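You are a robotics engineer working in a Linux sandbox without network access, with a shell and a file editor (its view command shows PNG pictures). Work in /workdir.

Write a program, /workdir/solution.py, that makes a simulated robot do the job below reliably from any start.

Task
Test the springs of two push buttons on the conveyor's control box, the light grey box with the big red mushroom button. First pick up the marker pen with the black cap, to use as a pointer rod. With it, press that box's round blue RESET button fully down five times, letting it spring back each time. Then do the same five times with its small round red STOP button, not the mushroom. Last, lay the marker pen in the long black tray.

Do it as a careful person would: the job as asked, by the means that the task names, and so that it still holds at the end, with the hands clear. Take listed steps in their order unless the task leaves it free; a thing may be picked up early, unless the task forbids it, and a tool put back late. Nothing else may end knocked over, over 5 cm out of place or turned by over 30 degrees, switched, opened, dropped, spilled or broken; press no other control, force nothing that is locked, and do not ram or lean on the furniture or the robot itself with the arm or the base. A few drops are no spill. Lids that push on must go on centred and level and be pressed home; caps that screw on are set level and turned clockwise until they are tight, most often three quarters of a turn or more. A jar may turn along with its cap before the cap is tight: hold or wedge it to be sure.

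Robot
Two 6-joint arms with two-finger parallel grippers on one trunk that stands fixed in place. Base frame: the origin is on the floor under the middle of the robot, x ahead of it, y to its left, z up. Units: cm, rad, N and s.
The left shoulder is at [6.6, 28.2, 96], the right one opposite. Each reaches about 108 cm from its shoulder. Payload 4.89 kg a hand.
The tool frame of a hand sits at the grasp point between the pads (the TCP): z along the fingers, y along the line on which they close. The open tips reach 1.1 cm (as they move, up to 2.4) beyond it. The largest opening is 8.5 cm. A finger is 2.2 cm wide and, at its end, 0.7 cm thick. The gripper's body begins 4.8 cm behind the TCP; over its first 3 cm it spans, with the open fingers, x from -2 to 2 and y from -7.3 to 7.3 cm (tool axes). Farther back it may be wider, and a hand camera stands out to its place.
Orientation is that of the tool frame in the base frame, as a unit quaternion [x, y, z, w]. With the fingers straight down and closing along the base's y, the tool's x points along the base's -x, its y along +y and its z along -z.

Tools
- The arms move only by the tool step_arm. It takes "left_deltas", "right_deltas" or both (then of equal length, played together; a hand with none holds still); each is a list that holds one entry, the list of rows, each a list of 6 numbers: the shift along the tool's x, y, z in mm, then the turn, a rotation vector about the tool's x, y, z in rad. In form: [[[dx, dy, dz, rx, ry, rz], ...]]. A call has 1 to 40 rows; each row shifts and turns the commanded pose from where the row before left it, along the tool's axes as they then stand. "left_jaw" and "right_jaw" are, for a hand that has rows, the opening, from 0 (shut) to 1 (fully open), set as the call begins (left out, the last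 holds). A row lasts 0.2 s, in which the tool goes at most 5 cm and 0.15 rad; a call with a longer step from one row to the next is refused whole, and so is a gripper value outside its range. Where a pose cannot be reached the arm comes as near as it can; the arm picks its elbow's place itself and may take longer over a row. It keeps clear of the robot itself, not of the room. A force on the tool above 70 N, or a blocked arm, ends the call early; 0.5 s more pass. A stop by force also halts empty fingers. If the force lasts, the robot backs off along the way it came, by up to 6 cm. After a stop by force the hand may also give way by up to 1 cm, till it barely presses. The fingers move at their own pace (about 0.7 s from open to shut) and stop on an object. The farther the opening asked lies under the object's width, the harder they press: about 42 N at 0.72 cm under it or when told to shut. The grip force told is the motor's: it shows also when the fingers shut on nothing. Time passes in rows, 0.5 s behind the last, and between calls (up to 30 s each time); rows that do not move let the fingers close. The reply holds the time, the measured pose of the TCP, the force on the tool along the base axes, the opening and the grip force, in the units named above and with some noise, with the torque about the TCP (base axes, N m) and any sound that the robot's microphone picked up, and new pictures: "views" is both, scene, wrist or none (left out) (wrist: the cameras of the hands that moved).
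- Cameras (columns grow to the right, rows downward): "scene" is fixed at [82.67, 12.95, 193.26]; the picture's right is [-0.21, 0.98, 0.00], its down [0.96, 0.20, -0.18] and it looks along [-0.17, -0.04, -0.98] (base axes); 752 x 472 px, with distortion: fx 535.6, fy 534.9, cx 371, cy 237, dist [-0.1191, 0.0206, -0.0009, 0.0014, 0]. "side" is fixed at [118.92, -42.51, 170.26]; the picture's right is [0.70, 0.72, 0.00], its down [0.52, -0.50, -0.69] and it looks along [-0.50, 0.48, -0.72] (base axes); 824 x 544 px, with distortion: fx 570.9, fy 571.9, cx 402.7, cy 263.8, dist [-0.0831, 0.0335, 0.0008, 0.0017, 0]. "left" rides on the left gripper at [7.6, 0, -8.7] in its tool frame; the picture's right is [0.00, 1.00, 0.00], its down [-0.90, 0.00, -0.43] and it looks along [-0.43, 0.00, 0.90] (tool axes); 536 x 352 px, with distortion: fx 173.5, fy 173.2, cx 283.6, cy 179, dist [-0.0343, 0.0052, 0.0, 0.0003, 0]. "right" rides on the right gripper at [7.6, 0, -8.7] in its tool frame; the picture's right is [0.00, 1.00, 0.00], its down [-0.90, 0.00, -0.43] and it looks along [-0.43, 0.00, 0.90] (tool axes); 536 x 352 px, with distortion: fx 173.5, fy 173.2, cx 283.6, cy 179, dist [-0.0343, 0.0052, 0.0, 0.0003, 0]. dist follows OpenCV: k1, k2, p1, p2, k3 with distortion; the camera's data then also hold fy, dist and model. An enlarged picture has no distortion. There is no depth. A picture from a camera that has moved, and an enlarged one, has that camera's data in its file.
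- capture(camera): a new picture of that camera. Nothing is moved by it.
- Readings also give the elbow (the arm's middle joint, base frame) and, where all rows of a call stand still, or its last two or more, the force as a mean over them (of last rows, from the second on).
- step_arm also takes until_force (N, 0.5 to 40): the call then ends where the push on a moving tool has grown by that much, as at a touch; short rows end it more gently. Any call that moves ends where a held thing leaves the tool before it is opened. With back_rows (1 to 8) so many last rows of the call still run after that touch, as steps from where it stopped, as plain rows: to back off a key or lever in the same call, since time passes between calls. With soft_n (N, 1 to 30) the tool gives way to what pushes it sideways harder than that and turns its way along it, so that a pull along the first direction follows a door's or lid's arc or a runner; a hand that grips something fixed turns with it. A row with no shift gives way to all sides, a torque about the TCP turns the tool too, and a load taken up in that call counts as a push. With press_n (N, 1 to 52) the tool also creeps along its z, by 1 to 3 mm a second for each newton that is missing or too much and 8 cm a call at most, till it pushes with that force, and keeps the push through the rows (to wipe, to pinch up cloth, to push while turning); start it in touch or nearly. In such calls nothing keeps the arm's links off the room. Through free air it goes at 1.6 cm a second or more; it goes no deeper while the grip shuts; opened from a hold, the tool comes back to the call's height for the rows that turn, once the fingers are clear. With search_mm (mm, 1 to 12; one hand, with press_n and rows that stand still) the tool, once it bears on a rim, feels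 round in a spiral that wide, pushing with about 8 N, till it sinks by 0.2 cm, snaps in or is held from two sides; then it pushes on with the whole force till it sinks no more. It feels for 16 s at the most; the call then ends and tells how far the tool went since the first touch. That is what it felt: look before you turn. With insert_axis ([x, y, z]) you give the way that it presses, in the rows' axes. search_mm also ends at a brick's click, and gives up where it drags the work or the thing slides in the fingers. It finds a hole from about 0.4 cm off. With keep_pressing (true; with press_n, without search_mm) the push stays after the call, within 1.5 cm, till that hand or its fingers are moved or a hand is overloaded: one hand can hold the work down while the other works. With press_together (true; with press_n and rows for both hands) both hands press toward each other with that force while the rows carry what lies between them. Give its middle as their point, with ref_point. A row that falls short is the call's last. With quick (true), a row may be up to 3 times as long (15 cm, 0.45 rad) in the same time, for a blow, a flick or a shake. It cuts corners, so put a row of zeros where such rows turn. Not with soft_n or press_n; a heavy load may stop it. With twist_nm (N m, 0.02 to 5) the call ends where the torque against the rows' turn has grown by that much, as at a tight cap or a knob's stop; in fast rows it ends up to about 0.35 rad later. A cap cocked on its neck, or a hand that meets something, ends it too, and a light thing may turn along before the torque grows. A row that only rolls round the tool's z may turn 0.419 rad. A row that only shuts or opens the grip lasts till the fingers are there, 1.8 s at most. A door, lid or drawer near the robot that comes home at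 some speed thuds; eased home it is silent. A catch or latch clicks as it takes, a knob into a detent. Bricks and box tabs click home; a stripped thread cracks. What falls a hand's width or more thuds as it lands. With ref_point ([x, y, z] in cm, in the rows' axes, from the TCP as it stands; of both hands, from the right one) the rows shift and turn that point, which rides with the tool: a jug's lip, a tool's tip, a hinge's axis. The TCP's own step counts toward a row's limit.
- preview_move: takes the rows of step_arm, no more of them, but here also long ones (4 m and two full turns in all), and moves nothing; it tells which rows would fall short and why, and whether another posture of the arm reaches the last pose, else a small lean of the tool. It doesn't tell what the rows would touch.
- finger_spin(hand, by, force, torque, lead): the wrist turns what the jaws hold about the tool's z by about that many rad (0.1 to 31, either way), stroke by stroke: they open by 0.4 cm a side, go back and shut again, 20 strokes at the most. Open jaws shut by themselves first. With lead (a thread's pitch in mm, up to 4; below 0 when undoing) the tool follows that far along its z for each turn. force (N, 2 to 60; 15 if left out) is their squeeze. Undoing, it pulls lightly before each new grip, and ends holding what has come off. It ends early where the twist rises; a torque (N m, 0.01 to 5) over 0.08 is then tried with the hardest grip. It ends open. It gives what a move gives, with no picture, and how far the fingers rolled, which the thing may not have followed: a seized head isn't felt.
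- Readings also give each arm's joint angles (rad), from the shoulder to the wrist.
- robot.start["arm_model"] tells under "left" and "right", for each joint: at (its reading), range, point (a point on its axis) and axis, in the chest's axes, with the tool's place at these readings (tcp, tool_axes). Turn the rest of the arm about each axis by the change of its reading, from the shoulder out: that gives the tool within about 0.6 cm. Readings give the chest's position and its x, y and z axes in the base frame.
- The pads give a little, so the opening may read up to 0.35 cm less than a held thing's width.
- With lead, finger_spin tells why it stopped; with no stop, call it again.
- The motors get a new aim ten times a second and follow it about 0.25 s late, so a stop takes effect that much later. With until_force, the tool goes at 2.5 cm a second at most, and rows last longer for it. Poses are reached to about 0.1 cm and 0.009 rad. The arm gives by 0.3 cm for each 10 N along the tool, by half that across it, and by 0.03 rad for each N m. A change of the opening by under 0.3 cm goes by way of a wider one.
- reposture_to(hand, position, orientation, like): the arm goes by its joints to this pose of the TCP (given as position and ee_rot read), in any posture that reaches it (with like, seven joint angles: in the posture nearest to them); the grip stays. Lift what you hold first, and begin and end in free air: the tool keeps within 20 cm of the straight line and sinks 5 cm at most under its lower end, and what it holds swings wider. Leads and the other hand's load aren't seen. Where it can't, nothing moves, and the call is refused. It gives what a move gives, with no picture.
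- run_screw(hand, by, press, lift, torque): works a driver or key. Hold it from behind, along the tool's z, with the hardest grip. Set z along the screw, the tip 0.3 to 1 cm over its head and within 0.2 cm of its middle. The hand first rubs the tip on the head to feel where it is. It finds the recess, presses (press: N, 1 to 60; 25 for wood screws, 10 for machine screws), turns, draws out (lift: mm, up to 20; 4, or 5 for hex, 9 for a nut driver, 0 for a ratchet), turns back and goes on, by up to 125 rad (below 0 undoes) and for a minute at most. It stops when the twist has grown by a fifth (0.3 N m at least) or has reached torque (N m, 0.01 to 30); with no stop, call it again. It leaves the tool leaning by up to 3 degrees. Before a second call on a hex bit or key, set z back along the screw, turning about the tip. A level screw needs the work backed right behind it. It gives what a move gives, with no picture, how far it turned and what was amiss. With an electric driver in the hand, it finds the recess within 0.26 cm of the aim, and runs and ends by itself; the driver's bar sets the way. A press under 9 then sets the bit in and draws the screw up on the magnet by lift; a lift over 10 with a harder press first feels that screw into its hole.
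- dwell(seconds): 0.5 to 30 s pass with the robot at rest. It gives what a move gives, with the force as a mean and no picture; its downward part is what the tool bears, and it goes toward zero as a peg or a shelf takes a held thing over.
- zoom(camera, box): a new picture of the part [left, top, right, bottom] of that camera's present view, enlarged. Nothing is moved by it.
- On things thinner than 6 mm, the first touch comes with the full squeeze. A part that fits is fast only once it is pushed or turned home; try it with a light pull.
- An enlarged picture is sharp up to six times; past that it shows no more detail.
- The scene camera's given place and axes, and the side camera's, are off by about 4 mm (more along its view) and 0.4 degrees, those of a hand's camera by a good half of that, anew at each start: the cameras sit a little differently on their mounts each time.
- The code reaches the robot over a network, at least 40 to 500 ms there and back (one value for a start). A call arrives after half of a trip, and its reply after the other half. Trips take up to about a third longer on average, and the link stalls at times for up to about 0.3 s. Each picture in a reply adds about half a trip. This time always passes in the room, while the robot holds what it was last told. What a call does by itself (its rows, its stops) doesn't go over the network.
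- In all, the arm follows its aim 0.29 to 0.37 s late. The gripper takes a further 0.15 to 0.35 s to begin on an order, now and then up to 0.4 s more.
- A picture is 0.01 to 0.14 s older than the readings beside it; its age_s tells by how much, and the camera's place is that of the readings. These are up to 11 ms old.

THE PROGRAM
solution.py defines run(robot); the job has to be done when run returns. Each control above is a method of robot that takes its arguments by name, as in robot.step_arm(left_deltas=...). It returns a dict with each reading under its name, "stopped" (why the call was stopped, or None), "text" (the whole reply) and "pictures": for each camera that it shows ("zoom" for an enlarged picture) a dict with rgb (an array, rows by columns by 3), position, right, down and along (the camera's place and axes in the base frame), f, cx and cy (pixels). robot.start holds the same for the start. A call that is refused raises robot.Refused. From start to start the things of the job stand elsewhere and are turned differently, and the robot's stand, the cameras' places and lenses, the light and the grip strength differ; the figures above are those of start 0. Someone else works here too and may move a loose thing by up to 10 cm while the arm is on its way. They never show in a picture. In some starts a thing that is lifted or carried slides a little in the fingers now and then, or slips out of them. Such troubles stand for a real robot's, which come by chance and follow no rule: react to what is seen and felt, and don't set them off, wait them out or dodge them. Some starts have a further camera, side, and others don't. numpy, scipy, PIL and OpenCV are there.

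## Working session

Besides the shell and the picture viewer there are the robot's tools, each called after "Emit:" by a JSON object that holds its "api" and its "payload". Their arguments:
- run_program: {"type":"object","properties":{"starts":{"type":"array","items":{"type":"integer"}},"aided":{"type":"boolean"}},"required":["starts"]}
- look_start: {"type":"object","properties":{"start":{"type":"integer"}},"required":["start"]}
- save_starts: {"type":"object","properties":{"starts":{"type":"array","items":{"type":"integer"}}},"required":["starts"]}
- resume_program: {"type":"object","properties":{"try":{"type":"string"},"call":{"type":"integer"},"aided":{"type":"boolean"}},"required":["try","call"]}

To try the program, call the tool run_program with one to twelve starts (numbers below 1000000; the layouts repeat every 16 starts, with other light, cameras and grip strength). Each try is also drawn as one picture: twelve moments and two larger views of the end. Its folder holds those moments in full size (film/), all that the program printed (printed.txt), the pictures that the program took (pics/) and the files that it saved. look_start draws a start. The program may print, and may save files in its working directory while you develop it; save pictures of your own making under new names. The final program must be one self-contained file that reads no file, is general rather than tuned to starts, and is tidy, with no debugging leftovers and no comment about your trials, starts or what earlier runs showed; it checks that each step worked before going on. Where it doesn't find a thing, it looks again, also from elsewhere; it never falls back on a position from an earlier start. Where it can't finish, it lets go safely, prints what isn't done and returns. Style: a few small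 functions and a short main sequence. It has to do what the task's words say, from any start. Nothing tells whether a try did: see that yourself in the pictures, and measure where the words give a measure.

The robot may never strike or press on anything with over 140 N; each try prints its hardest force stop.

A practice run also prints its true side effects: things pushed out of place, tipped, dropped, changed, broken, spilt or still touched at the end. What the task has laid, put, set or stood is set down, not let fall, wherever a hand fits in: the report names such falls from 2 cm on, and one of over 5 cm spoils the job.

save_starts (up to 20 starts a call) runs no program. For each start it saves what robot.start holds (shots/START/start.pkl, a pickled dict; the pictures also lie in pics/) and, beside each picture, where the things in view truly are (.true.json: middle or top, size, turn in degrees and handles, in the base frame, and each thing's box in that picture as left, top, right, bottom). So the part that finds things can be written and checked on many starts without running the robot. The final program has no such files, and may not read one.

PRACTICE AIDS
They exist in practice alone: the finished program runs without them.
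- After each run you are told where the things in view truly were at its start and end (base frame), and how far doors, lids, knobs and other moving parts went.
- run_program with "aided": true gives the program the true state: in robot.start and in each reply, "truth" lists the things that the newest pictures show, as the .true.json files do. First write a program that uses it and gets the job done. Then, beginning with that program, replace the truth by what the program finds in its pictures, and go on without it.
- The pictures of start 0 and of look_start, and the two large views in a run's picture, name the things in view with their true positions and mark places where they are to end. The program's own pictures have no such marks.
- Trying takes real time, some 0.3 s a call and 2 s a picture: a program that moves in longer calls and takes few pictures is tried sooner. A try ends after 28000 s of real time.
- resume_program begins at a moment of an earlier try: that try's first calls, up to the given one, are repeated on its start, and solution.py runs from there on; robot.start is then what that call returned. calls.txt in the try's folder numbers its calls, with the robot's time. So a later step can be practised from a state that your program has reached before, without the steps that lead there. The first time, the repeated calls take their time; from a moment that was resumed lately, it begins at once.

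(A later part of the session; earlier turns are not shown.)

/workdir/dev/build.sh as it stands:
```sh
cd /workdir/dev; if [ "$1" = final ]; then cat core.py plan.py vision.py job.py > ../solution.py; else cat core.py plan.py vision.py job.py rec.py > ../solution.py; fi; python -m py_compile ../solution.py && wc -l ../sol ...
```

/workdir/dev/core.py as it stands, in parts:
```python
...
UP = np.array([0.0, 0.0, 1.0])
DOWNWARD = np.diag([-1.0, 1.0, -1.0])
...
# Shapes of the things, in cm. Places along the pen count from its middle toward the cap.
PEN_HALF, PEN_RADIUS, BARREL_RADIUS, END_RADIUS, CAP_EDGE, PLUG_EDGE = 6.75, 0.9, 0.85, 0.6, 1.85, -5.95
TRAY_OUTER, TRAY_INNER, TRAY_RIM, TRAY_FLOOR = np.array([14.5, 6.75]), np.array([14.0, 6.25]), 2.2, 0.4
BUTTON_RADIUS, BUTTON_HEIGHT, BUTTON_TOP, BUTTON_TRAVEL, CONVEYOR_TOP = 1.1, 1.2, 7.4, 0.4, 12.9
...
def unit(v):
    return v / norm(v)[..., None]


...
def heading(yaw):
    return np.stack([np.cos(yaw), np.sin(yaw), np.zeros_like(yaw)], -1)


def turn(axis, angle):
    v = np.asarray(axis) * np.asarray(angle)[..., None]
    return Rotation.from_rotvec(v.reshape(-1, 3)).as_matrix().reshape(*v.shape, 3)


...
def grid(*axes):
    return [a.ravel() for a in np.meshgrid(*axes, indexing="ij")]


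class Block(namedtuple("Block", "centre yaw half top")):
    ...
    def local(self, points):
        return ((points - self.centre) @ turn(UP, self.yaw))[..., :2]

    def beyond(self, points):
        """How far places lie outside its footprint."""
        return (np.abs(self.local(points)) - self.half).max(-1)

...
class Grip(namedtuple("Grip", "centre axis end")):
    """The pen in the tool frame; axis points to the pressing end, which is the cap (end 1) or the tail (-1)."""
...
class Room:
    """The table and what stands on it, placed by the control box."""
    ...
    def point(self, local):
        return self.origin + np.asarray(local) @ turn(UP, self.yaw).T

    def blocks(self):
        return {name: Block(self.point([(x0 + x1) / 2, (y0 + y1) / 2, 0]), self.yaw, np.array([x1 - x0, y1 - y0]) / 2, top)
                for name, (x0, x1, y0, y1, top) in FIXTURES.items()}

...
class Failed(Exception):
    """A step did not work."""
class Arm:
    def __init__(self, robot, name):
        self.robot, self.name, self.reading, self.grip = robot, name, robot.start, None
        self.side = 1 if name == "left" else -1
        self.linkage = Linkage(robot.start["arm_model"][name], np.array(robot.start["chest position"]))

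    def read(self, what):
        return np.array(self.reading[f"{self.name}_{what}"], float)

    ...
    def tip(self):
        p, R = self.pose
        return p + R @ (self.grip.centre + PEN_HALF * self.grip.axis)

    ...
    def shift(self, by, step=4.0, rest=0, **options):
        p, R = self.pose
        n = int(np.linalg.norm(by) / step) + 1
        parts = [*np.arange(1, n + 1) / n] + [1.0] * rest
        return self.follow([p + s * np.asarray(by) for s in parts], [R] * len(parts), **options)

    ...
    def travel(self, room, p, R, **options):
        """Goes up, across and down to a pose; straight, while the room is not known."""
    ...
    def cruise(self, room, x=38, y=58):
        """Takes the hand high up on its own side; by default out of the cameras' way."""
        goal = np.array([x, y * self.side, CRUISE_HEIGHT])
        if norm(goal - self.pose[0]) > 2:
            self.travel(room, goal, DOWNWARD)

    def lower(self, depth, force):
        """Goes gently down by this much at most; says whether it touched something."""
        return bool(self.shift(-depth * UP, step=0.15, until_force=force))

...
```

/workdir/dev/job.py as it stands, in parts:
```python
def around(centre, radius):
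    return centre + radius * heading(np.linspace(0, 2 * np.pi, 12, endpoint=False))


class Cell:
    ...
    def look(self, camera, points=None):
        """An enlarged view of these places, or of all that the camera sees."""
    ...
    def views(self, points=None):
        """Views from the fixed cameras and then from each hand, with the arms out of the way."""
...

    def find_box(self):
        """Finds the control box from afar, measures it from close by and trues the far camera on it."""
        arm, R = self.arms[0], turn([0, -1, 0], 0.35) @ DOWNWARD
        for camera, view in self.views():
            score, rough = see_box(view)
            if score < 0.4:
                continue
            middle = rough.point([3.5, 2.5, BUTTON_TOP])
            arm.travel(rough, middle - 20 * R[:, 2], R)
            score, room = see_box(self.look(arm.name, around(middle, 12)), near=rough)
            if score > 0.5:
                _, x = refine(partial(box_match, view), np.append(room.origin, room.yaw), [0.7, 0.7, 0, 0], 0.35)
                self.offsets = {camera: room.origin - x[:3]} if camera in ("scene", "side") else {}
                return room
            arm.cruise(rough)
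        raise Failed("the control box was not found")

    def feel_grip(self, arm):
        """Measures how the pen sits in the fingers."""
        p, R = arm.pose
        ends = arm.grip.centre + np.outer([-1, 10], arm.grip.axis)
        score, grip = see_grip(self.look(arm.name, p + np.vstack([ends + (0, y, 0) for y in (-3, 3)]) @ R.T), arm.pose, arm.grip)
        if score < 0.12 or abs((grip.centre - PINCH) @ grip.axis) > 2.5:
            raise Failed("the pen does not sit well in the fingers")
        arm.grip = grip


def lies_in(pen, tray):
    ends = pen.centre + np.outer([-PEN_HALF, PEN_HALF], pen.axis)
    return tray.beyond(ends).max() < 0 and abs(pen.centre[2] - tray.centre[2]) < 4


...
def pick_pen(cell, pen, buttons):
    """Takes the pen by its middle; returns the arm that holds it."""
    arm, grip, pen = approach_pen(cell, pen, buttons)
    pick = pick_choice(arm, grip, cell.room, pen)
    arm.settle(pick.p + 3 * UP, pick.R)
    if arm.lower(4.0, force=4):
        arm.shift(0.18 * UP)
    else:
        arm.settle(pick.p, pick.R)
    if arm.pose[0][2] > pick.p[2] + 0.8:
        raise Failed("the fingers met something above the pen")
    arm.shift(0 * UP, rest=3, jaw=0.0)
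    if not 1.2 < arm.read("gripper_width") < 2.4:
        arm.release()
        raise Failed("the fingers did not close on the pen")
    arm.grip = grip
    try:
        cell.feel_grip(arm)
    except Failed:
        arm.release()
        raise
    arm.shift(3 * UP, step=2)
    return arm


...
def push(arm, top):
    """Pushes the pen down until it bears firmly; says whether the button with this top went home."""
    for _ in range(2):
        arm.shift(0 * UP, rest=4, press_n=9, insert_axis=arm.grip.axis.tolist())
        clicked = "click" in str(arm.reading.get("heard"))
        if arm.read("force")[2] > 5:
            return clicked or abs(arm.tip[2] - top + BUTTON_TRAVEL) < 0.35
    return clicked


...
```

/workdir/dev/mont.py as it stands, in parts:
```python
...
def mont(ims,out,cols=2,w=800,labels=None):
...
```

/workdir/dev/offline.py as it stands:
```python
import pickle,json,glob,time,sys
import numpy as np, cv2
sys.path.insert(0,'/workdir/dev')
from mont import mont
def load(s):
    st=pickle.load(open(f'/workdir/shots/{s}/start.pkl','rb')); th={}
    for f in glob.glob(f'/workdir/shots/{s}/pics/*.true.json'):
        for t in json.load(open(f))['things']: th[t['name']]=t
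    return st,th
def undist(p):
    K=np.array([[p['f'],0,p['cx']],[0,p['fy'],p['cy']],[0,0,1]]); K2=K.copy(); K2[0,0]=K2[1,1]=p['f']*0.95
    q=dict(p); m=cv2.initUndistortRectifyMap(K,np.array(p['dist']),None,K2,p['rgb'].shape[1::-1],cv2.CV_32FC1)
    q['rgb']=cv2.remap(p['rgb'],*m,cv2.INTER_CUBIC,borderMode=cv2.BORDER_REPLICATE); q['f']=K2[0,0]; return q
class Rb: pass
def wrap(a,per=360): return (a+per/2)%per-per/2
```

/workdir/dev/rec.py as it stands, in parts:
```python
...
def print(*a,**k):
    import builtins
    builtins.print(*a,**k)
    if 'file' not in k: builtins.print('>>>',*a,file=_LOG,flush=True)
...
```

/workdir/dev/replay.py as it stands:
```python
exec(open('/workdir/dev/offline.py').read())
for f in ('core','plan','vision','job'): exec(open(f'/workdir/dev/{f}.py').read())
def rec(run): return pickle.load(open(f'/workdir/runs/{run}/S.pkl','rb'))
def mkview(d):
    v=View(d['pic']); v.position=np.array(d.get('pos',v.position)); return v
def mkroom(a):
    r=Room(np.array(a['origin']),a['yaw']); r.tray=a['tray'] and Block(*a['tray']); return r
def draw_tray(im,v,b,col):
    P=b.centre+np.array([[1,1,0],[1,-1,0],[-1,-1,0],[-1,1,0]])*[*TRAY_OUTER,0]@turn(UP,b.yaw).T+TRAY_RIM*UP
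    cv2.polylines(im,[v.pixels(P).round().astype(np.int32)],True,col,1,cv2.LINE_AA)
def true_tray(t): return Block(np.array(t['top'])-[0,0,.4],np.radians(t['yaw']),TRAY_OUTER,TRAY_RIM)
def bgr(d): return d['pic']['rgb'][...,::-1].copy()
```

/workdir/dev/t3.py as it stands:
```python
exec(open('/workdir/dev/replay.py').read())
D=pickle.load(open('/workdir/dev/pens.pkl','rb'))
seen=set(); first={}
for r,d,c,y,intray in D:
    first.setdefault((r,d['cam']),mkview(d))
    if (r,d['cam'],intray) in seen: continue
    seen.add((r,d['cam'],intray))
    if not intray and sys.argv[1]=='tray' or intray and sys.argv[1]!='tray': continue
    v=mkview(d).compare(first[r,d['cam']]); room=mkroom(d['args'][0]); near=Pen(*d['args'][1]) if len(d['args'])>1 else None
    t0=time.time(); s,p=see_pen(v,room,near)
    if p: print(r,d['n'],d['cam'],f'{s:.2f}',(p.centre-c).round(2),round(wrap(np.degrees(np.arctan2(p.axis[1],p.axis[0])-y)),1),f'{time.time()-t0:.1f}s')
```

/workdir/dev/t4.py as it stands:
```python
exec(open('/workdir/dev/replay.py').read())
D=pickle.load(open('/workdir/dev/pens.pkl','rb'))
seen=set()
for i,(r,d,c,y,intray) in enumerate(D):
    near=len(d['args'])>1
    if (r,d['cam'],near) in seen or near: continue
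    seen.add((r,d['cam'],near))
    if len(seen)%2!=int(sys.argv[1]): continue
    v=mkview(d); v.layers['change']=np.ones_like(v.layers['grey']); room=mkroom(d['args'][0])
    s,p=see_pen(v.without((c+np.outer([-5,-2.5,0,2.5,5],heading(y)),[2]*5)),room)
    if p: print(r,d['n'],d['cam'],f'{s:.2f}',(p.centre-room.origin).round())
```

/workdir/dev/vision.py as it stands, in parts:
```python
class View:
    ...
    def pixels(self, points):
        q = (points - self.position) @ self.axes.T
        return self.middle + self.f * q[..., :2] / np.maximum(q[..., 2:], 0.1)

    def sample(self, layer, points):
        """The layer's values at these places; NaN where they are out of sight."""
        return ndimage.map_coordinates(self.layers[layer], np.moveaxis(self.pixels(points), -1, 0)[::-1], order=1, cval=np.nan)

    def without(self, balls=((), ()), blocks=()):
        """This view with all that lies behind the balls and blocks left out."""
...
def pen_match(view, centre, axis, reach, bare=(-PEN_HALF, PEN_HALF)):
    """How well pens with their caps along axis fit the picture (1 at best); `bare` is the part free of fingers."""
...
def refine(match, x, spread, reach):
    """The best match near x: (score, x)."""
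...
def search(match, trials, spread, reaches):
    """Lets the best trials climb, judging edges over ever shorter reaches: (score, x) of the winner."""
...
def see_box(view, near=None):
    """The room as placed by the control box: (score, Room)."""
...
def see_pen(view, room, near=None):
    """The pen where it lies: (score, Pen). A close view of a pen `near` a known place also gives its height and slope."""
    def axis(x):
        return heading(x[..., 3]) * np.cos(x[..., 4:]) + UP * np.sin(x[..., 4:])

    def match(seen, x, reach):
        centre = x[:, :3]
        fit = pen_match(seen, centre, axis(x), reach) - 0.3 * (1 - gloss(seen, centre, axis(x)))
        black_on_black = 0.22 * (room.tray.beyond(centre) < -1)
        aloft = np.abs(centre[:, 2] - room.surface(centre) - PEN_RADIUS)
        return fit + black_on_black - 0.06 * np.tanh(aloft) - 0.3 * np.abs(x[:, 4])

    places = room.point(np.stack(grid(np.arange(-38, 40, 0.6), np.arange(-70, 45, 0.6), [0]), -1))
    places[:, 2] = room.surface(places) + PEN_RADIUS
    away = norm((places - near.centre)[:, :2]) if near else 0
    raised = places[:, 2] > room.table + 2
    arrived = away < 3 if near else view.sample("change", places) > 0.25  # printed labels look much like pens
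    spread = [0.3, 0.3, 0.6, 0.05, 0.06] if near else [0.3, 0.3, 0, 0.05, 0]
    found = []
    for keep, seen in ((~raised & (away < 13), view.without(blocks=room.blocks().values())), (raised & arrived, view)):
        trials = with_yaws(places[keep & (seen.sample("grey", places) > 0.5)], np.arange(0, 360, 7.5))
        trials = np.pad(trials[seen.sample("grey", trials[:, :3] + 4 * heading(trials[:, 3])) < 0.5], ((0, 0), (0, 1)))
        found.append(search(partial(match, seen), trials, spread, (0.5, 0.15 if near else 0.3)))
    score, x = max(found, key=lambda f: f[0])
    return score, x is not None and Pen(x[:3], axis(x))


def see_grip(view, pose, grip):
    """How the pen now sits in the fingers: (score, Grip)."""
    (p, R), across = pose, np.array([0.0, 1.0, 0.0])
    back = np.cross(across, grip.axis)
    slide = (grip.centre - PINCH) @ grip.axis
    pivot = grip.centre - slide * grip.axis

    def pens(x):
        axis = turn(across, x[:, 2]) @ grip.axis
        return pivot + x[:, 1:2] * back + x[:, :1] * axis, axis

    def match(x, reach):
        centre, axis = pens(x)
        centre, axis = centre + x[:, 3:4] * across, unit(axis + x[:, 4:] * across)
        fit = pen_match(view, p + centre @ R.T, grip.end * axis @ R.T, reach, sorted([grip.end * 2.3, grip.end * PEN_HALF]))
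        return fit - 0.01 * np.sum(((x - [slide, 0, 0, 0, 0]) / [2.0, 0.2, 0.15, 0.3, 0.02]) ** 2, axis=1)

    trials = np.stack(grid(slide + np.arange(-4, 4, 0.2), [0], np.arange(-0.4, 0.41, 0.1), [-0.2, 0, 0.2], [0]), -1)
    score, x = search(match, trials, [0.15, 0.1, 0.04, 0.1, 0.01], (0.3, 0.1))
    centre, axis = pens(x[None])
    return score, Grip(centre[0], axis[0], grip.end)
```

View /workdir/dev/o1.png

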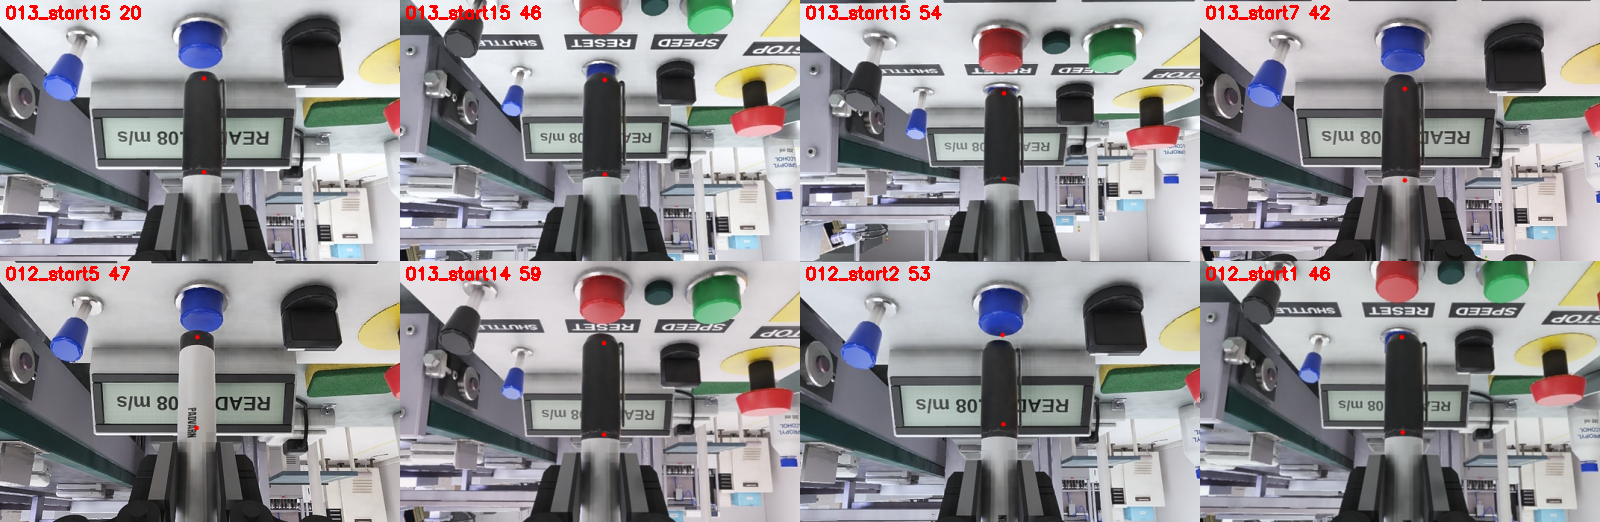

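```bash
cd /workdir; python - <<'E'
p='/workdir/dev/vision.py'; s=open(p).read()
i=s.index('def see_grip')
s=s[:i]+'''def see_grip(view, pose, planned):
    """How the pen sits in the fingers: (score, Grip). It takes clear signs to turn it from the planned grip."""
    (p, R), across = pose, np.array([0.0, 1.0, 0.0])
    back = np.cross(across, planned.axis)

    def pens(x):
        axis = turn(across, x[:, 2]) @ planned.axis
        return planned.centre + x[:, 1:2] * back + x[:, :1] * axis, axis

    def match(x, reach):
        centre, axis = pens(x)
        centre, axis = centre + x[:, 3:4] * across, unit(axis + x[:, 4:] * across)
        bare = sorted([planned.end * 2.3, planned.end * PEN_HALF])
        fit = pen_match(view, p + centre @ R.T, planned.end * axis @ R.T, reach, bare)
        return fit - 0.01 * np.sum((x / [2.0, 0.2, 0.4, 0.3, 0.02]) ** 2, axis=1) - PRIOR * np.tanh((x[:, 2] / WIDTH) ** 2)

    trials = np.stack(grid(np.arange(-4, 4, 0.2), [0], np.arange(-0.4, 0.41, 0.1), [-0.2, 0, 0.2], [0]), -1)
    score, x = search(match, trials, [0.15, 0.1, 0.04, 0.1, 0.01], (0.3, 0.1))
    centre, axis = pens(x[None])
    return score, Grip(centre[0], axis[0], planned.end)
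'''
open(p,'w').write(s)
E
cat > dev/t8.py <<'E'
exec(open('/workdir/dev/replay.py').read())
G=pickle.load(open('/workdir/dev/grips.pkl','rb'))
END_RADIUS,PRIOR,WIDTH=map(float,sys.argv[1:4])
from itertools import groupby
allE=[]
for r,gs in groupby(G,key=lambda g:g[0]):
    gs=list(gs)[:14]; nom=Grip(*gs[0][1]['args'][1]); E=[]
    if r in('010_start0',): gs=gs[:13]
    for _,d,g,up in gs[1::2]+gs[8:9]:
        if not up: continue
        g=Grip(*g); s,e=see_grip(mkview(d),d['args'][0],nom)
        dt=e.centre+PEN_HALF*e.axis-g.centre-PEN_HALF*g.axis
        E.append([dt@np.cross([0,1,0],g.axis),dt@g.axis,np.degrees(np.arctan2(e.axis[2],e.axis[0])-np.arctan2(g.axis[2],g.axis[0])),s])
    E=np.array(E); allE.append(E)
    if len(sys.argv)>4: print(r,'lat',E[:,0].round(2),'along',E[:,1].mean().round(2),'pitch',E[:,2].round(),E[:,3].min().round(2))
E=np.vstack(allE); print(sys.argv[1:4],'mean',E.mean(0).round(2),'sd',E.std(0).round(2),'max',np.abs(E).max(0).round(2))
E
(python dev/t8.py 0.6 0.08 0.1 > /tmp/a.txt &  python dev/t8.py 0.85 0.08 0.1 v > /tmp/b.txt; wait); cat /tmp/a.txt /tmp/b.txt
```

```text
['0.6', '0.08', '0.1'] mean [ 0.11 -0.06 -0.44  0.38] sd [0.52 0.27 4.58 0.02] max [ 4.91  2.29 48.97  0.42]
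010_start0 lat [-5.01 -0.    0.15 -0.12 -0.35 -0.14 -0.03] along -0.49 pitch [50.  2.  1.  2.  5.  3.  3.] 0.31
012_start0 lat [-0.3  -0.12 -0.24 -0.34 -0.15 -0.25 -0.21  0.14] along -0.11 pitch [ 1.  1.  1.  2.  1.  1.  1. -1.] 0.35
012_start1 lat [-0.36 -0.3  -0.34 -0.04 -0.31 -0.21 -0.27] along -0.07 pitch [ 2.  1.  1. -1.  1.  0.  1.] 0.36
012_start2 lat [-0.31 -0.56 -0.3   0.18 -0.28 -0.5  -0.54 -0.64] along -0.46 pitch [ 1.  2.  1. -1.  1.  2.  3.  2.] 0.31
012_start3 lat [ 1.09 -0.05  0.16 -0.09  0.05 -0.01 -0.   -0.1 ] along 0.05 pitch [-10.  -0.  -1.   0.  -0.   0.  -0.   0.] 0.33
012_start4 lat [-0.47 -0.45 -0.56 -0.19 -0.39 -0.38 -0.43] along 0.08 pitch [3. 2. 3. 1. 2. 2. 3.] 0.35
012_start5 lat [ 0.25 -0.03 -0.23 -0.1   0.09 -0.15  0.12 -0.17] along -0.21 pitch [-1.  0.  1.  0. -0.  1. -1.  1.] 0.31
013_start10 lat [-0.25 -0.36 -0.35  0.07 -0.26 -0.2  -0.26 -0.29] along -0.25 pitch [ 1.  1.  2. -2.  1.  1.  1.  1.] 0.35
013_start11 lat [-0.09  0.04 -0.04 -0.11  0.16 -0.09 -0.11 -0.3 ] along 0.09 pitch [ 1. -1. -1. -0. -1.  0.  1.  1.] 0.36
013_start12 lat [-0.01  0.11  0.1   0.13  0.17  0.22] along 0.13 pitch [-1. -1. -1. -1. -1. -2.] 0.39
013_start13 lat [0.28 0.04 0.06 0.66 0.4  0.57 0.41] along -0.15 pitch [-0.  0.  0. -2. -0. -1. -1.] 0.33
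013_start14 lat [0.41 0.35 0.31 0.27 0.3  0.28 0.27] along -0.14 pitch [-0.  0.  1.  1.  1.  1.  1.] 0.38
013_start15 lat [-0.05 -0.19 -0.15 -0.15  0.04  0.16 -0.18 -0.36] along -0.06 pitch [-0.  0.  0.  0. -1. -2.  1.  2.] 0.35
013_start6 lat [-0.24 -0.32 -0.33 -0.32 -0.31 -0.44 -0.48] along -0.09 pitch [1. 2. 1. 2. 1. 2. 2.] 0.35
013_start7 lat [ 0.16  0.06 -0.08 -0.06 -0.05  0.02  0.    0.09] along 0.21 pitch [-1. -0. -0. -0. -0. -1. -0. -1.] 0.36
013_start8 lat [ 0.15  0.16  0.22  0.13  0.28  0.19 -0.01  0.19] along -0.05 pitch [-0. -0. -0.  0. -1. -0.  1. -0.] 0.35
013_start9 lat [ 0.01 -0.1  -0.13  0.49 -0.16 -0.01 -0.27 -0.18] along 0.19 pitch [-1. -1. -1. -4. -0. -1.  1. -0.] 0.34
['0.85', '0.08', '0.1'] mean [-0.1  -0.08  0.75  0.38] sd [0.51 0.28 4.63 0.03] max [ 5.01  2.45 49.99  0.42]
```

```bash
cd /workdir; (python dev/t8.py 0.72 0.08 0.1 v > /tmp/a.txt &  python dev/t8.py 0.72 0.12 0.12 v > /tmp/b.txt; wait); cat /tmp/a.txt /tmp/b.txt | cut -c1-150
```

```text
010_start0 lat [-4.99  0.09  0.21  0.01 -0.25  0.02  0.02] along -0.44 pitch [50.  1. -0.  1.  4.  2.  2.] 0.31
012_start0 lat [-0.24  0.01 -0.09 -0.19 -0.08 -0.11 -0.11  0.26] along -0.08 pitch [ 1. -0. -0.  1.  0.  0.  0. -2.] 0.35
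012_start1 lat [-0.16 -0.22 -0.24 -0.11 -0.19 -0.16 -0.28] along -0.04 pitch [ 0.  1.  0. -1.  0.  0.  1.] 0.35
012_start2 lat [-0.26 -0.2  -0.16  0.29 -0.16 -0.4  -0.36 -0.63] along -0.47 pitch [ 0.  1.  1. -2.  0.  1.  1.  2.] 0.33
012_start3 lat [-0.05  0.06  0.04  0.03  0.23  0.08  0.06 -0.  ] along 0.05 pitch [-0. -1. -0. -0. -1. -0. -1. -0.] 0.34
012_start4 lat [-0.37 -0.24 -0.45 -0.02 -0.16 -0.26 -0.23] along 0.09 pitch [2. 1. 2. 0. 0. 1. 1.] 0.37
012_start5 lat [ 0.31  0.01 -0.16 -0.12  0.28  0.07  0.49 -0.07] along -0.23 pitch [-2. -0.  1.  0. -1. -0. -3.  0.] 0.32
013_start10 lat [-0.28 -0.32 -0.31  0.16 -0.11 -0.17 -0.15 -0.21] along -0.22 pitch [ 1.  1.  1. -2.  0.  1.  0.  1.] 0.34
013_start11 lat [-0.09 -0.03  0.12  0.15  0.45 -0.15 -0.04 -0.17] along 0.1 pitch [ 1. -0. -1. -1. -2.  0.  0.  1.] 0.37
013_start12 lat [-0.02  0.27  0.28  0.27  0.34  0.27] along 0.13 pitch [-1. -2. -2. -2. -2. -2.] 0.38
013_start13 lat [0.4  0.5  0.48 0.75 0.51 0.56 0.58] along -0.18 pitch [-1. -1. -1. -3. -1. -1. -2.] 0.35
013_start14 lat [0.48 0.41 0.46 0.43 0.45 0.43 0.4 ] along -0.14 pitch [-1. -0.  0. -0.  0. -0.  0.] 0.38
013_start15 lat [ 0.01  0.08  0.18 -0.    0.18  0.23 -0.05 -0.11] along -0.08 pitch [-1. -1. -1. -1. -2. -2. -0.  0.] 0.34
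013_start6 lat [-0.2  -0.29 -0.31 -0.21 -0.2  -0.28 -0.35] along -0.07 pitch [1. 1. 1. 1. 0. 1. 1.] 0.35
013_start7 lat [0.33 0.21 0.1  0.08 0.08 0.15 0.15 0.14] along 0.21 pitch [-2. -1. -1. -1. -1. -2. -1. -1.] 0.36
013_start8 lat [0.26 0.2  0.27 0.09 0.32 0.22 0.3  0.13] along -0.05 pitch [-1. -0. -0.  0. -1. -1. -1.  0.] 0.36
013_start9 lat [ 0.04  0.04 -0.02  0.69 -0.14 -0.08 -0.13 -0.19] along 0.22 pitch [-1. -1. -1. -4. -1. -1. -0. -1.] 0.35
['0.72', '0.08', '0.1'] mean [-0.   -0.07  0.21  0.38] sd [0.51 0.27 4.55 0.02] max [ 4.99  2.38 49.62  0.42]
010_start0 lat [-4.99  0.09  0.21  0.01 -0.25  0.02  0.02] along -0.44 pitch [50.  1. -0.  1.  4.  2.  2.] 0.31
012_start0 lat [-0.24  0.01 -0.09 -0.19 -0.08 -0.11 -0.11  0.25] along -0.08 pitch [ 1. -0. -0.  1.  0.  0.  0. -2.] 0.35
012_start1 lat [-0.16 -0.22 -0.24 -0.11 -0.19 -0.16 -0.28] along -0.04 pitch [ 0.  1.  0. -1.  0.  0.  1.] 0.35
012_start2 lat [-0.04 -0.2  -0.16  0.26 -0.16 -0.15 -0.36 -0.63] along -0.49 pitch [-0.  1.  1. -2.  0.  1.  1.  2.] 0.32
012_start3 lat [-0.05  0.05  0.04  0.03  0.23  0.08  0.06 -0.  ] along 0.05 pitch [-0. -1. -0. -0. -1. -0. -0. -0.] 0.34
012_start4 lat [-0.37 -0.24 -0.45 -0.02 -0.16 -0.26 -0.23] along 0.09 pitch [2. 1. 2. 0. 0. 1. 1.] 0.37
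012_start5 lat [ 0.31  0.01 -0.16 -0.12  0.28  0.07  0.49 -0.07] along -0.23 pitch [-2. -0.  1.  0. -1. -0. -3.  0.] 0.32
013_start10 lat [-0.27 -0.32 -0.31  0.16 -0.11 -0.17 -0.15 -0.21] along -0.22 pitch [ 1.  1.  1. -2.  0.  1.  0.  1.] 0.33
013_start11 lat [-0.09 -0.03  0.12  0.15  0.45 -0.15 -0.04 -0.17] along 0.1 pitch [ 1. -0. -1. -1. -2.  0.  0.  1.] 0.37
013_start12 lat [-0.02  0.26  0.28  0.27  0.34  0.27] along 0.13 pitch [-1. -2. -2. -2. -2. -2.] 0.38
013_start13 lat [0.4  0.5  0.16 0.74 0.51 0.56 0.58] along -0.16 pitch [-1. -1. -0. -3. -1. -1. -2.] 0.35
013_start14 lat [0.48 0.41 0.46 0.43 0.45 0.43 0.41] along -0.14 pitch [-1. -0.  1. -0.  0. -0.  1.] 0.38
013_start15 lat [ 0.01  0.08  0.18 -0.    0.11  0.23 -0.05 -0.11] along -0.08 pitch [-1. -1. -1. -1. -1. -2. -0.  0.] 0.34
013_start6 lat [-0.2  -0.29 -0.31 -0.21 -0.2  -0.28 -0.35] along -0.07 pitch [1. 1. 1. 1. 0. 1. 1.] 0.35
013_start7 lat [0.33 0.21 0.1  0.08 0.08 0.15 0.15 0.44] along 0.19 pitch [-2. -1. -1. -1. -1. -2. -1. -2.] 0.36
013_start8 lat [0.26 0.2  0.27 0.09 0.32 0.22 0.3  0.13] along -0.05 pitch [-1. -0. -0.  0. -1. -1. -1.  0.] 0.36
013_start9 lat [ 0.04  0.04 -0.02  0.69 -0.14 -0.08 -0.13 -0.17] along 0.22 pitch [-1. -1. -1. -4. -1. -1. -0. -1.] 0.35
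['0.72', '0.12', '0.12'] mean [ 0.   -0.07  0.21  0.38] sd [0.51 0.27 4.55 0.02] max [ 4.99  2.38 49.63  0.42]
```

```bash
cd /workdir; for r in 013_start14 013_start13 013_start8 010_start0 013_start7; do echo $r; grep -B3 -A1 "jaw': 0.0}" runs/$r/log.txt | head -6| cut -c1-230; done; sed -n 8,22p runs/013_start14/calls.txt | cut -c1-200
```

```text
013_start14
  #9 t=40.2 left 23 {'left_jaw': 0.47058823529411764} p=[59.88, 14.9, 89.98] F=[-0.4, 0.6, 0.1] w=4.03   [60.5, 14.0, 80.9] 
#10 see_pen left 0.66 err [-0.0, 0.33, 0.56] -0.7 pitch 0.0 true [60.5, 14.0, 80.9] -57.0 0 at [60.5, 14.3, 81.5] [0.53, -0.85, 0.0] (2.4s)
  #13 t=51.5 left 27 {'until_force': 4} p=[60.05, 14.91, 82.44] F=[-0.1, -0.3, 1.6] w=4.0   [60.5, 14.0, 80.9] 
  #15 t=55.1 left 4 {'left_jaw': 0.0} p=[60.01, 14.96, 83.08] F=[0.3, 0.1, 0.1] w=1.68   [60.5, 14.0, 80.9] 
#16 see_grip left 0.37 err along -0.19 back 0.44 y -0.10 tilt est 1.4 true 1 yaw -57.0 | slide 0.14 lean 38.9 end 1 (0.9s)
--
013_start13
  #9 t=40.8 left 25 {'left_jaw': 0.47058823529411764} p=[55.4, -0.86, 89.88] F=[0.6, 0.0, -0.1] w=4.0   [55.0, -1.1, 80.9] 
#10 see_pen left 0.66 err [0.1, -0.29, 0.08] 0.3 pitch -2.6 true [55.0, -1.1, 80.9] -171.0 0 at [55.1, -1.4, 81.0] [-0.99, -0.16, -0.05] (6.5s)
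  #12 t=50.8 left 27 {'until_force': 4} p=[55.78, -1.26, 82.46] F=[0.8, 0.6, 0.5] w=4.03  stopped in row 25 (left hand): the force on the tool changed [58.5, -4.8, 80.9] 
  #14 t=54.1 left 4 {'left_jaw': 0.0} p=[55.72, -1.25, 82.63] F=[0.0, 0.8, 0.5] w=0.0   [58.5, -4.8, 80.9] 
  #15 t=56.2 left 4 {'left_jaw': 0.32941176470588235} p=[55.72, -1.25, 82.63] F=[0.5, -0.8, 0.5] w=2.8   [58.5, -4.8, 80.9] 
--
013_start8
  #9 t=38.6 left 29 {'left_jaw': 0.47058823529411764} p=[51.2, -12.87, 90.02] F=[-0.5, 0.2, -0.1] w=3.98   [52.2, -12.8, 80.9] 
#10 see_pen left 0.73 err [0.03, -0.23, 0.29] 0.6 pitch 0.0 true [52.2, -12.8, 80.9] 54.0 0 at [52.2, -13.0, 81.2] [0.58, 0.81, 0.0] (7.1s)
  #12 t=48.3 left 27 {'until_force': 4} p=[51.72, -13.84, 82.43] F=[-0.3, -0.8, 0.3] w=3.98  stopped in row 27 (left hand): the force on the tool changed [57.8, -7.8, 80.9] 
  #14 t=51.2 left 4 {'left_jaw': 0.0} p=[51.71, -13.81, 82.64] F=[0.4, 0.0, 0.6] w=0.01   [57.8, -6.9, 80.9] 
  #15 t=53.4 left 4 {'left_jaw': 0.32941176470588235} p=[51.71, -13.81, 82.64] F=[0.0, 0.7, 0.9] w=2.8   [57.8, -6.9, 80.9] 
--
010_start0
  #9 t=35.6 left 28 {'left_jaw': 0.47058823529411764} p=[65.51, 17.82, 89.43] F=[-0.4, 0.5, -0.3] w=4.01   [66.4, 18.2, 80.9] 
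#10 see_pen left 0.72 err [-0.01, 0.06, 0.07] -0.8 pitch 0.0 true [66.4, 18.2, 80.9] 38.0 0 at [66.4, 18.3, 81.0] [0.8, 0.6, 0.0] (0.9s)
  #13 t=45.3 left 27 {'until_force': 4} p=[65.86, 17.76, 82.42] F=[0.7, 0.8, 1.4] w=4.01  stopped in row 27 (left hand): the force on the tool changed [66.4, 18.2, 80.9] 
  #15 t=48.6 left 4 {'left_jaw': 0.0} p=[65.74, 17.74, 82.62] F=[0.1, 0.2, 0.4] w=1.68   [66.5, 18.1, 80.9] 
#16 see_grip left 0.35 err along 0.03 back -0.09 y -0.17 tilt est 1.2 true 0 yaw 37.0 | slide 0.13 lean 38.5 end 1 (0.4s)
--
013_start7
  #9 t=39.6 left 30 {'left_jaw': 0.47058823529411764} p=[62.25, -16.13, 89.64] F=[-0.4, -0.3, 0.1] w=4.02   [62.1, -17.1, 80.9] 
#10 see_pen left 0.67 err [0.29, -0.06, 0.33] 0.5 pitch 0.7 true [62.1, -17.1, 80.9] -85.0 0 at [62.4, -17.2, 81.2] [0.1, -1.0, 0.01] (6.8s)
  #12 t=49.0 left 27 {'until_force': 4} p=[62.32, -16.3, 82.42] F=[-0.4, -0.4, 0.8] w=4.02  stopped in row 26 (left hand): the force on the tool changed [62.1, -17.1, 80.9] 
  #14 t=52.0 left 4 {'left_jaw': 0.0} p=[62.32, -16.31, 82.63] F=[-0.7, 0.8, -0.3] w=1.65   [62.3, -17.1, 80.9] 
#15 see_grip left 0.34 err along 0.18 back -0.01 y -0.10 tilt est 3.0 true 3 yaw -84.0 | slide 0.22 lean 37.6 end 1 (0.7s)
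8 27.8 s zoom
9 40.2 s step_arm
10 40.6 s zoom
11 43.9 s step_arm
12 45.1 s step_arm
13 51.5 s step_arm
14 52.7 s step_arm
15 55.1 s step_arm
16 55.5 s zoom
17 57.9 s step_arm
18 65.3 s step_arm
19 66.6 s step_arm
20 67.0 s zoom
21 69.3 s step_arm
22 69.7 s zoom
```

```bash
cd /workdir; sed -i 's/PRIOR \* np.tanh((x\[:, 2\] \/ WIDTH) \*\* 2)/0.08 * np.tanh((x[:, 2] \/ 0.1) ** 2)/; s/(0.5, 0.15 if near else 0.3)/(0.5, 0.15)/' dev/vision.py; sed -i 's/6.75, 0.9, 0.85, 0.6, 1.85/6.75, 0.9, 0.85, 0.72, 1.85/' dev/core.py; (python dev/t3.py tray > /tmp/a.txt &  python dev/t3.py table > /tmp/b.txt; wait); cat /tmp/a.txt; grep scene /tmp/b.txt; (python dev/t4.py 0 > /tmp/a.txt &  python dev/t4.py 1 > /tmp/b.txt; wait); cat /tmp/a.txt /tmp/b.txt | sort
```

```text
012_start0 83 scene 0.57 [-0.03  0.25  0.06] -0.0 2.7s
012_start0 84 side 0.59 [0.47 0.44 0.06] 3.7 3.8s
012_start1 80 scene 0.46 [ 0.36 -0.27 -0.17] 0.6 4.4s
012_start1 81 side 0.76 [ 0.43 -0.28 -0.17] 1.1 3.4s
012_start2 94 scene 0.65 [0.99 0.03 0.03] 0.6 2.2s
012_start3 83 scene 0.54 [-0.44  0.73  0.16] 0.2 4.4s
012_start3 84 side 0.23 [-46.85  51.88 -13.14] 102.1 2.2s
012_start3 86 left 0.26 [-11.55  41.27  -6.53] -34.7 1.8s
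012_start3 89 right 0.32 [-24.42  26.75 -13.14] 19.2 2.6s
012_start4 88 scene 0.67 [-0.2   0.25  0.  ] 0.2 2.8s
012_start5 94 scene 0.73 [ 0.42  0.18 -0.08] 1.1 4.0s
013_start10 85 scene 0.61 [0.43 0.42 0.24] -0.2 4.3s
013_start11 93 scene 0.56 [0.28 0.18 0.01] 5.8 3.7s
013_start13 89 scene 0.59 [-0.47  0.26  0.15] 4.3 3.1s
013_start14 120 scene 0.60 [-0.42  0.01  0.36] 0.1 4.3s
013_start15 84 scene 0.54 [-0.13  0.27  0.13] -0.6 4.4s
013_start15 86 left 0.67 [0.02 0.32 0.13] -0.1 2.6s
013_start6 78 scene 0.71 [ 0.48  0.3  -0.21] -1.6 4.8s
013_start7 84 scene 0.73 [-0.22  0.08 -0.11] -0.8 4.0s
013_start8 96 scene 0.56 [-0.05  0.51  0.29] 0.1 3.9s
013_start9 82 scene 0.67 [ 0.02  0.07 -0.17] 2.2 4.5s
010_start0 8 scene 0.58 [-0.12  0.26  0.06] -1.1 2.6s
012_start0 8 scene 0.56 [-0.12  0.23  0.06] -1.4 3.6s
012_start1 8 scene 0.55 [ 0.23  0.09 -0.17] -0.9 3.2s
012_start2 8 scene 0.55 [ 0.84 -0.24  0.03] -0.5 3.1s
012_start3 8 scene 0.50 [-0.05  0.69  0.06] 0.2 3.3s
012_start4 8 scene 0.58 [-0.06  0.17  0.  ] 0.1 1.8s
012_start5 8 scene 0.74 [ 0.34 -0.2  -0.08] 1.2 2.5s
013_start10 8 scene 0.61 [0.41 0.37 0.24] -0.4 3.8s
013_start11 8 scene 0.61 [ 0.08 -0.05  0.01] -0.2 2.9s
013_start12 8 scene 0.58 [-0.29  0.29  0.25] 0.3 3.7s
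013_start13 8 scene 0.38 [-0.24  0.19  0.15] -0.8 3.6s
013_start14 8 scene 0.63 [-0.38  0.12  0.36] -1.0 2.9s
013_start15 8 scene 0.58 [-0.26  0.23  0.13] 0.6 3.3s
013_start6 8 scene 0.64 [ 0.24  0.19 -0.21] -0.1 3.6s
013_start7 8 scene 0.61 [-0.26  0.11 -0.11] 1.1 3.6s
013_start8 8 scene 0.64 [-0.24  0.61  0.29] 1.0 4.2s
013_start9 8 scene 0.40 [ 0.2   0.12 -0.17] -0.7 1.6s
010_start0 8 scene 0.35 [  8. -45.  11.]
012_start0 8 scene 0.34 [  8. -45.  11.]
012_start0 84 side 0.34 [  8. -38.  11.]
012_start1 8 scene 0.17 [-23. -48.   1.]
012_start1 81 side 0.30 [6. 9. 7.]
012_start2 8 scene 0.34 [  7. -51.  11.]
012_start3 8 scene 0.21 [ 35. -67.   1.]
012_start3 84 side 0.23 [-31.  14.   1.]
012_start4 8 scene 0.37 [  8. -23.  11.]
012_start5 8 scene 0.27 [ 36. -66.   1.]
013_start10 8 scene 0.21 [ -6. -24.   1.]
013_start11 8 scene 0.37 [  8. -27.  11.]
013_start12 8 scene 0.29 [  8. -38.  11.]
013_start13 8 scene 0.37 [  7. -39.  11.]
013_start14 8 scene 0.27 [ -5. -55.   1.]
013_start15 8 scene 0.42 [  7. -31.   1.]
013_start6 8 scene 0.22 [-36. -40.   1.]
013_start7 8 scene 0.30 [ 5. -9.  7.]
013_start8 8 scene 0.31 [  8. -29.  11.]
013_start9 8 scene 0.28 [  9. -54.  11.]
```

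```bash
cd /workdir; sed -i 's/(0.5, 0.15)))/(0.5, 0.15 if near else 0.3)))/' dev/vision.py; grep -n "0.15 if near" dev/vision.py; cat > dev/t1.py <<'E'
exec(open('/workdir/dev/replay.py').read())
D=pickle.load(open('/workdir/dev/pens.pkl','rb')); ims=[];lab=[]
for r,d,c,y,intray in D:
    if (r,d['n']) in (('013_start13',8),('013_start9',8),('013_start15',8)):
        v=mkview(d); room=mkroom(d['args'][0]); im=bgr(d)
        if r.endswith('15'):
            v.layers['change']=0*v.layers['grey']
            s,p=see_pen(v.without((c+np.outer([-5,-2.5,0,2.5,5],heading(y)),[2]*5)),room); c=p.centre
            for e in(-1,1): cv2.circle(im,tuple(v.pixels(c+e*6.75*p.axis).astype(int).tolist()),2,(0,0,255),-1)
        x,y=v.pixels(c).astype(int); ims.append(im[max(y-70,0):y+70,max(x-100,0):x+100]); lab.append(r)
mont(ims,'/workdir/dev/o1.png',3,500,lab)
E
python dev/t1.py
```

```text
220:        found.append(search(partial(match, seen), trials, spread, (0.5, 0.15 if near else 0.3)))
```

View /workdir/dev/o1.png

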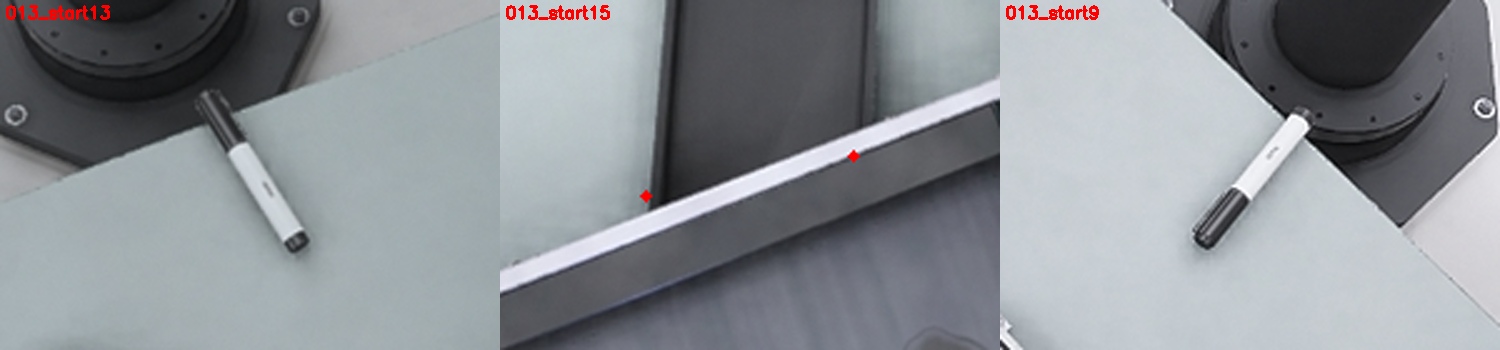

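```bash
cd /workdir; grep -H "see_tray \(left\|right\)" runs/01[023]_start*/log.txt | grep -v start3/ | sed 's/runs.//; s/.log.txt//' | cut -c1-110; cat > dev/t9.py <<'E'
exec(open('/workdir/dev/replay.py').read())
D=pickle.load(open('/workdir/dev/pens.pkl','rb')); seen=set()
for r,d,c,y,intray in D:
    if intray and r not in seen:
        seen.add(r); T=true_tray(d['truth']['black parts tray'])
        print(r,(-0.5-T.beyond(c+np.outer([-6.75,6.75],heading(y)))).round(1))
E
python dev/t9.py
```

```text
010_start0:#95 see_tray left 0.53 err [10.7, -1.63, 0.06] -88.9 at [94.7, -21.5, 80.1] 38 (1.4s)
010_start0:#132 see_tray left 0.53 err [10.29, -1.16, 0.06] -88.8 at [94.3, -21.1, 80.1] 38 (1.0s)
010_start0:#168 see_tray left 0.52 err [10.43, -1.21, 0.06] -89.2 at [94.4, -21.1, 80.1] 38 (1.3s)
012_start0:#76 see_tray left 0.37 err [-0.71, 0.31, 0.06] 1.1 at [83.3, -19.6, 80.1] 128 (1.0s)
012_start1:#73 see_tray left 0.65 err [0.09, -0.28, -0.17] -0.5 at [63.7, -16.5, 79.8] 78 (1.4s)
012_start2:#87 see_tray left 0.31 err [-0.23, 1.0, 0.03] -0.9 at [76.2, -18.7, 80.0] 118 (1.2s)
012_start4:#81 see_tray right 0.34 err [-1.17, 0.37, 0.0] -0.3 at [77.4, -15.2, 80.0] 13 (1.8s)
012_start5:#87 see_tray left 0.64 err [0.38, -0.04, -0.08] -0.1 at [72.7, -20.5, 79.9] 57 (0.9s)
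013_start10:#78 see_tray right 0.65 err [0.66, 0.4, 0.24] 0.1 at [57.7, 2.4, 80.2] 181 (2.0s)
013_start11:#85 see_tray left 0.45 err [-0.14, -0.34, 0.01] 0.9 at [86.8, -12.1, 80.0] 99 (1.8s)
013_start13:#82 see_tray left 0.40 err [-0.47, -0.14, 0.15] 0.1 at [77.9, -23.0, 80.2] 141 (1.6s)
013_start14:#113 see_tray left 0.66 err [-0.27, -0.27, 0.36] 0.2 at [67.6, -23.1, 80.4] 62 (1.6s)
013_start15:#77 see_tray left 0.27 err [-0.18, -0.1, 0.13] 0.9 at [90.7, -19.4, 80.1] 158 (2.3s)
013_start15:#94 see_tray left 0.21 err [-0.27, 0.13, 0.13] -0.1 at [90.6, -19.2, 80.1] 157 (1.7s)
013_start6:#71 see_tray left 0.65 err [0.29, 0.12, -0.21] 0.2 at [60.6, -21.8, 79.8] 167 (1.4s)
013_start7:#77 see_tray left 0.51 err [-0.13, -0.34, -0.11] -0.3 at [83.7, -9.3, 79.9] 89 (4.5s)
013_start8:#89 see_tray left 0.45 err [-0.59, 0.13, 0.29] 0.1 at [76.1, -8.9, 80.3] 103 (1.6s)
013_start9:#75 see_tray right 0.63 err [0.48, -0.13, -0.17] -0.1 at [99.5, -20.5, 92.7] 170 (2.0s)
012_start0 [5.7 4.3]
012_start1 [6.1 6.1]
012_start2 [5.7 5.8]
012_start3 [3.9 5.6]
012_start4 [3.  3.4]
012_start5 [4.5 5.2]
013_start10 [4.2 5.5]
013_start11 [3.2 6. ]
013_start13 [4.6 2.4]
013_start14 [5.4 5.4]
013_start15 [2.2 2.2]
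013_start6 [5.1 4.6]
013_start7 [3.3 3.7]
013_start8 [3.4 6.2]
013_start9 [4.9 4.8]
```

```bash
cd /workdir; python - <<'E'
def sub(p,a,b):
    s=open(p).read(); assert s.count(a)==1,(p,a,s.count(a)); open(p,'w').write(s.replace(a,b))
J='/workdir/dev/job.py'; V='/workdir/dev/vision.py'; C='/workdir/dev/core.py'
sub(J,'''    for _ in range(2):
        arm.shift(0 * UP, rest=4, press_n=9, insert_axis=arm.grip.axis.tolist())
        clicked = "click" in str(arm.reading.get("heard"))
        if arm.read("force")[2] > 5:
            return clicked or abs(arm.tip[2] - top + BUTTON_TRAVEL) < 0.35
    return clicked
''','''    clicked = False
    for _ in range(3):
        arm.shift(0 * UP, rest=6, press_n=9, insert_axis=arm.grip.axis.tolist())
        clicked |= "click" in str(arm.reading.get("heard"))
        if arm.read("force")[2] > 5:
            return clicked or abs(arm.tip[2] - top + BUTTON_TRAVEL) < 0.35
    return False
''')
sub(J,'arm.lower(4.0, force=4)','arm.lower(5.0, force=4)')
sub(J,'    arm.grip = grip\n    try:','    arm.grip = arm.planned_grip = grip\n    try:')
sub(J,'''        score, grip = see_grip(self.look(arm.name, p + np.vstack([ends + (0, y, 0) for y in (-3, 3)]) @ R.T), arm.pose, arm.grip)
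''','''        view = self.look(arm.name, p + np.vstack([ends + (0, y, 0) for y in (-3, 3)]) @ R.T)
        score, grip = see_grip(view, arm.pose, arm.planned_grip)
''')
sub(C,'''        self.robot, self.name, self.reading, self.grip = robot, name, robot.start, None
''','''        self.robot, self.name, self.reading = robot, name, robot.start
        self.grip = self.planned_grip = None
''')
s=open(J).read(); i=s.index('    def find_box'); j=s.index('    def feel_grip')
s=s[:i]+'''    def measure_box(self, rough):
        """Two close views of the box, with the hand rolled either way so that its camera's errors cancel."""
        arm, middle, fits = self.arms[0], rough.point([3.5, 2.5, BUTTON_TOP]), []
        for roll in (-np.pi / 2, np.pi / 2):
            R = turn([0, -1, 0], 0.35) @ DOWNWARD @ turn(UP, roll)
            arm.travel(rough, middle - 20 * R[:, 2], R)
            score, room = see_box(self.look(arm.name, around(middle, 12)), near=rough)
            if score > 0.5:
                fits.append([*room.origin, room.yaw])
        arm.cruise(rough)
        return fits

    def find_box(self):
        """Finds the control box from afar, measures it from close by and trues the far camera on it."""
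        for camera, view in self.views():
            score, rough = see_box(view)
            fits = self.measure_box(rough) if score > 0.4 else []
            if fits:
                x = np.mean(fits, axis=0)
                if camera in ("scene", "side"):
                    self.offsets[camera] = (x - refine(partial(box_match, view), x, [0.7, 0.7, 0, 0], 0.35)[1])[:3]
                return Room(x[:3], x[3])
        raise Failed("the control box was not found")

'''+s[j:]
open(J,'w').write(s)
sub(J,'tray.beyond(ends).max() < 0 and','np.all(np.abs(tray.local(ends)) < TRAY_INNER) and')
E
grep -n "mushroom" dev/vision.py; python - <<'E'
import pickle
st=pickle.load(open('/workdir/shots/0/start.pkl','rb')); print(st['arm_model']['left']['range'])
E
```

```text
74:    mushroom = np.nan_to_num(view.sample("red", x[:, :3] + R @ MUSHROOM), nan=0.25)
75:    return (np.mean(steps, 0) + np.min(steps, 0)) / 2 - 2 * np.maximum(0.3 - mushroom, 0)
[[-2.96706, 2.96706], [-1.65806, 1.95477], [0.0, 0.0], [0.03491, 2.86234], [-1.15192, 4.76475], [-2.96706, 2.96706], [-3.05433, 3.05433]]
```

```bash
cd /workdir; python - <<'E'
def sub(p,a,b):
    s=open(p).read(); assert s.count(a)==1,(p,a,s.count(a)); open(p,'w').write(s.replace(a,b))
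V='/workdir/dev/vision.py'
sub(V,'''    arrived = away < 3 if near else view.sample("change", places) > 0.25  # printed labels look much like pens
''','''    # The labels and rails on the fixtures look much like pens: there, only what is new counts.
    arrived = away < 3 if near else (view.sample("change", places) > 0.25) | (room.tray.beyond(places) < -1)
    low = view.without(blocks=[b._replace(half=b.half + 0.7) for b in room.blocks().values()])
''')
sub(V,'''((~raised & (away < 13), view.without(blocks=room.blocks().values())), (raised & arrived, view))''','''((~raised & (away < 13), low), (raised & arrived, view))''')
E
sh dev/build.sh
```

```text
909 ../solution.py
```

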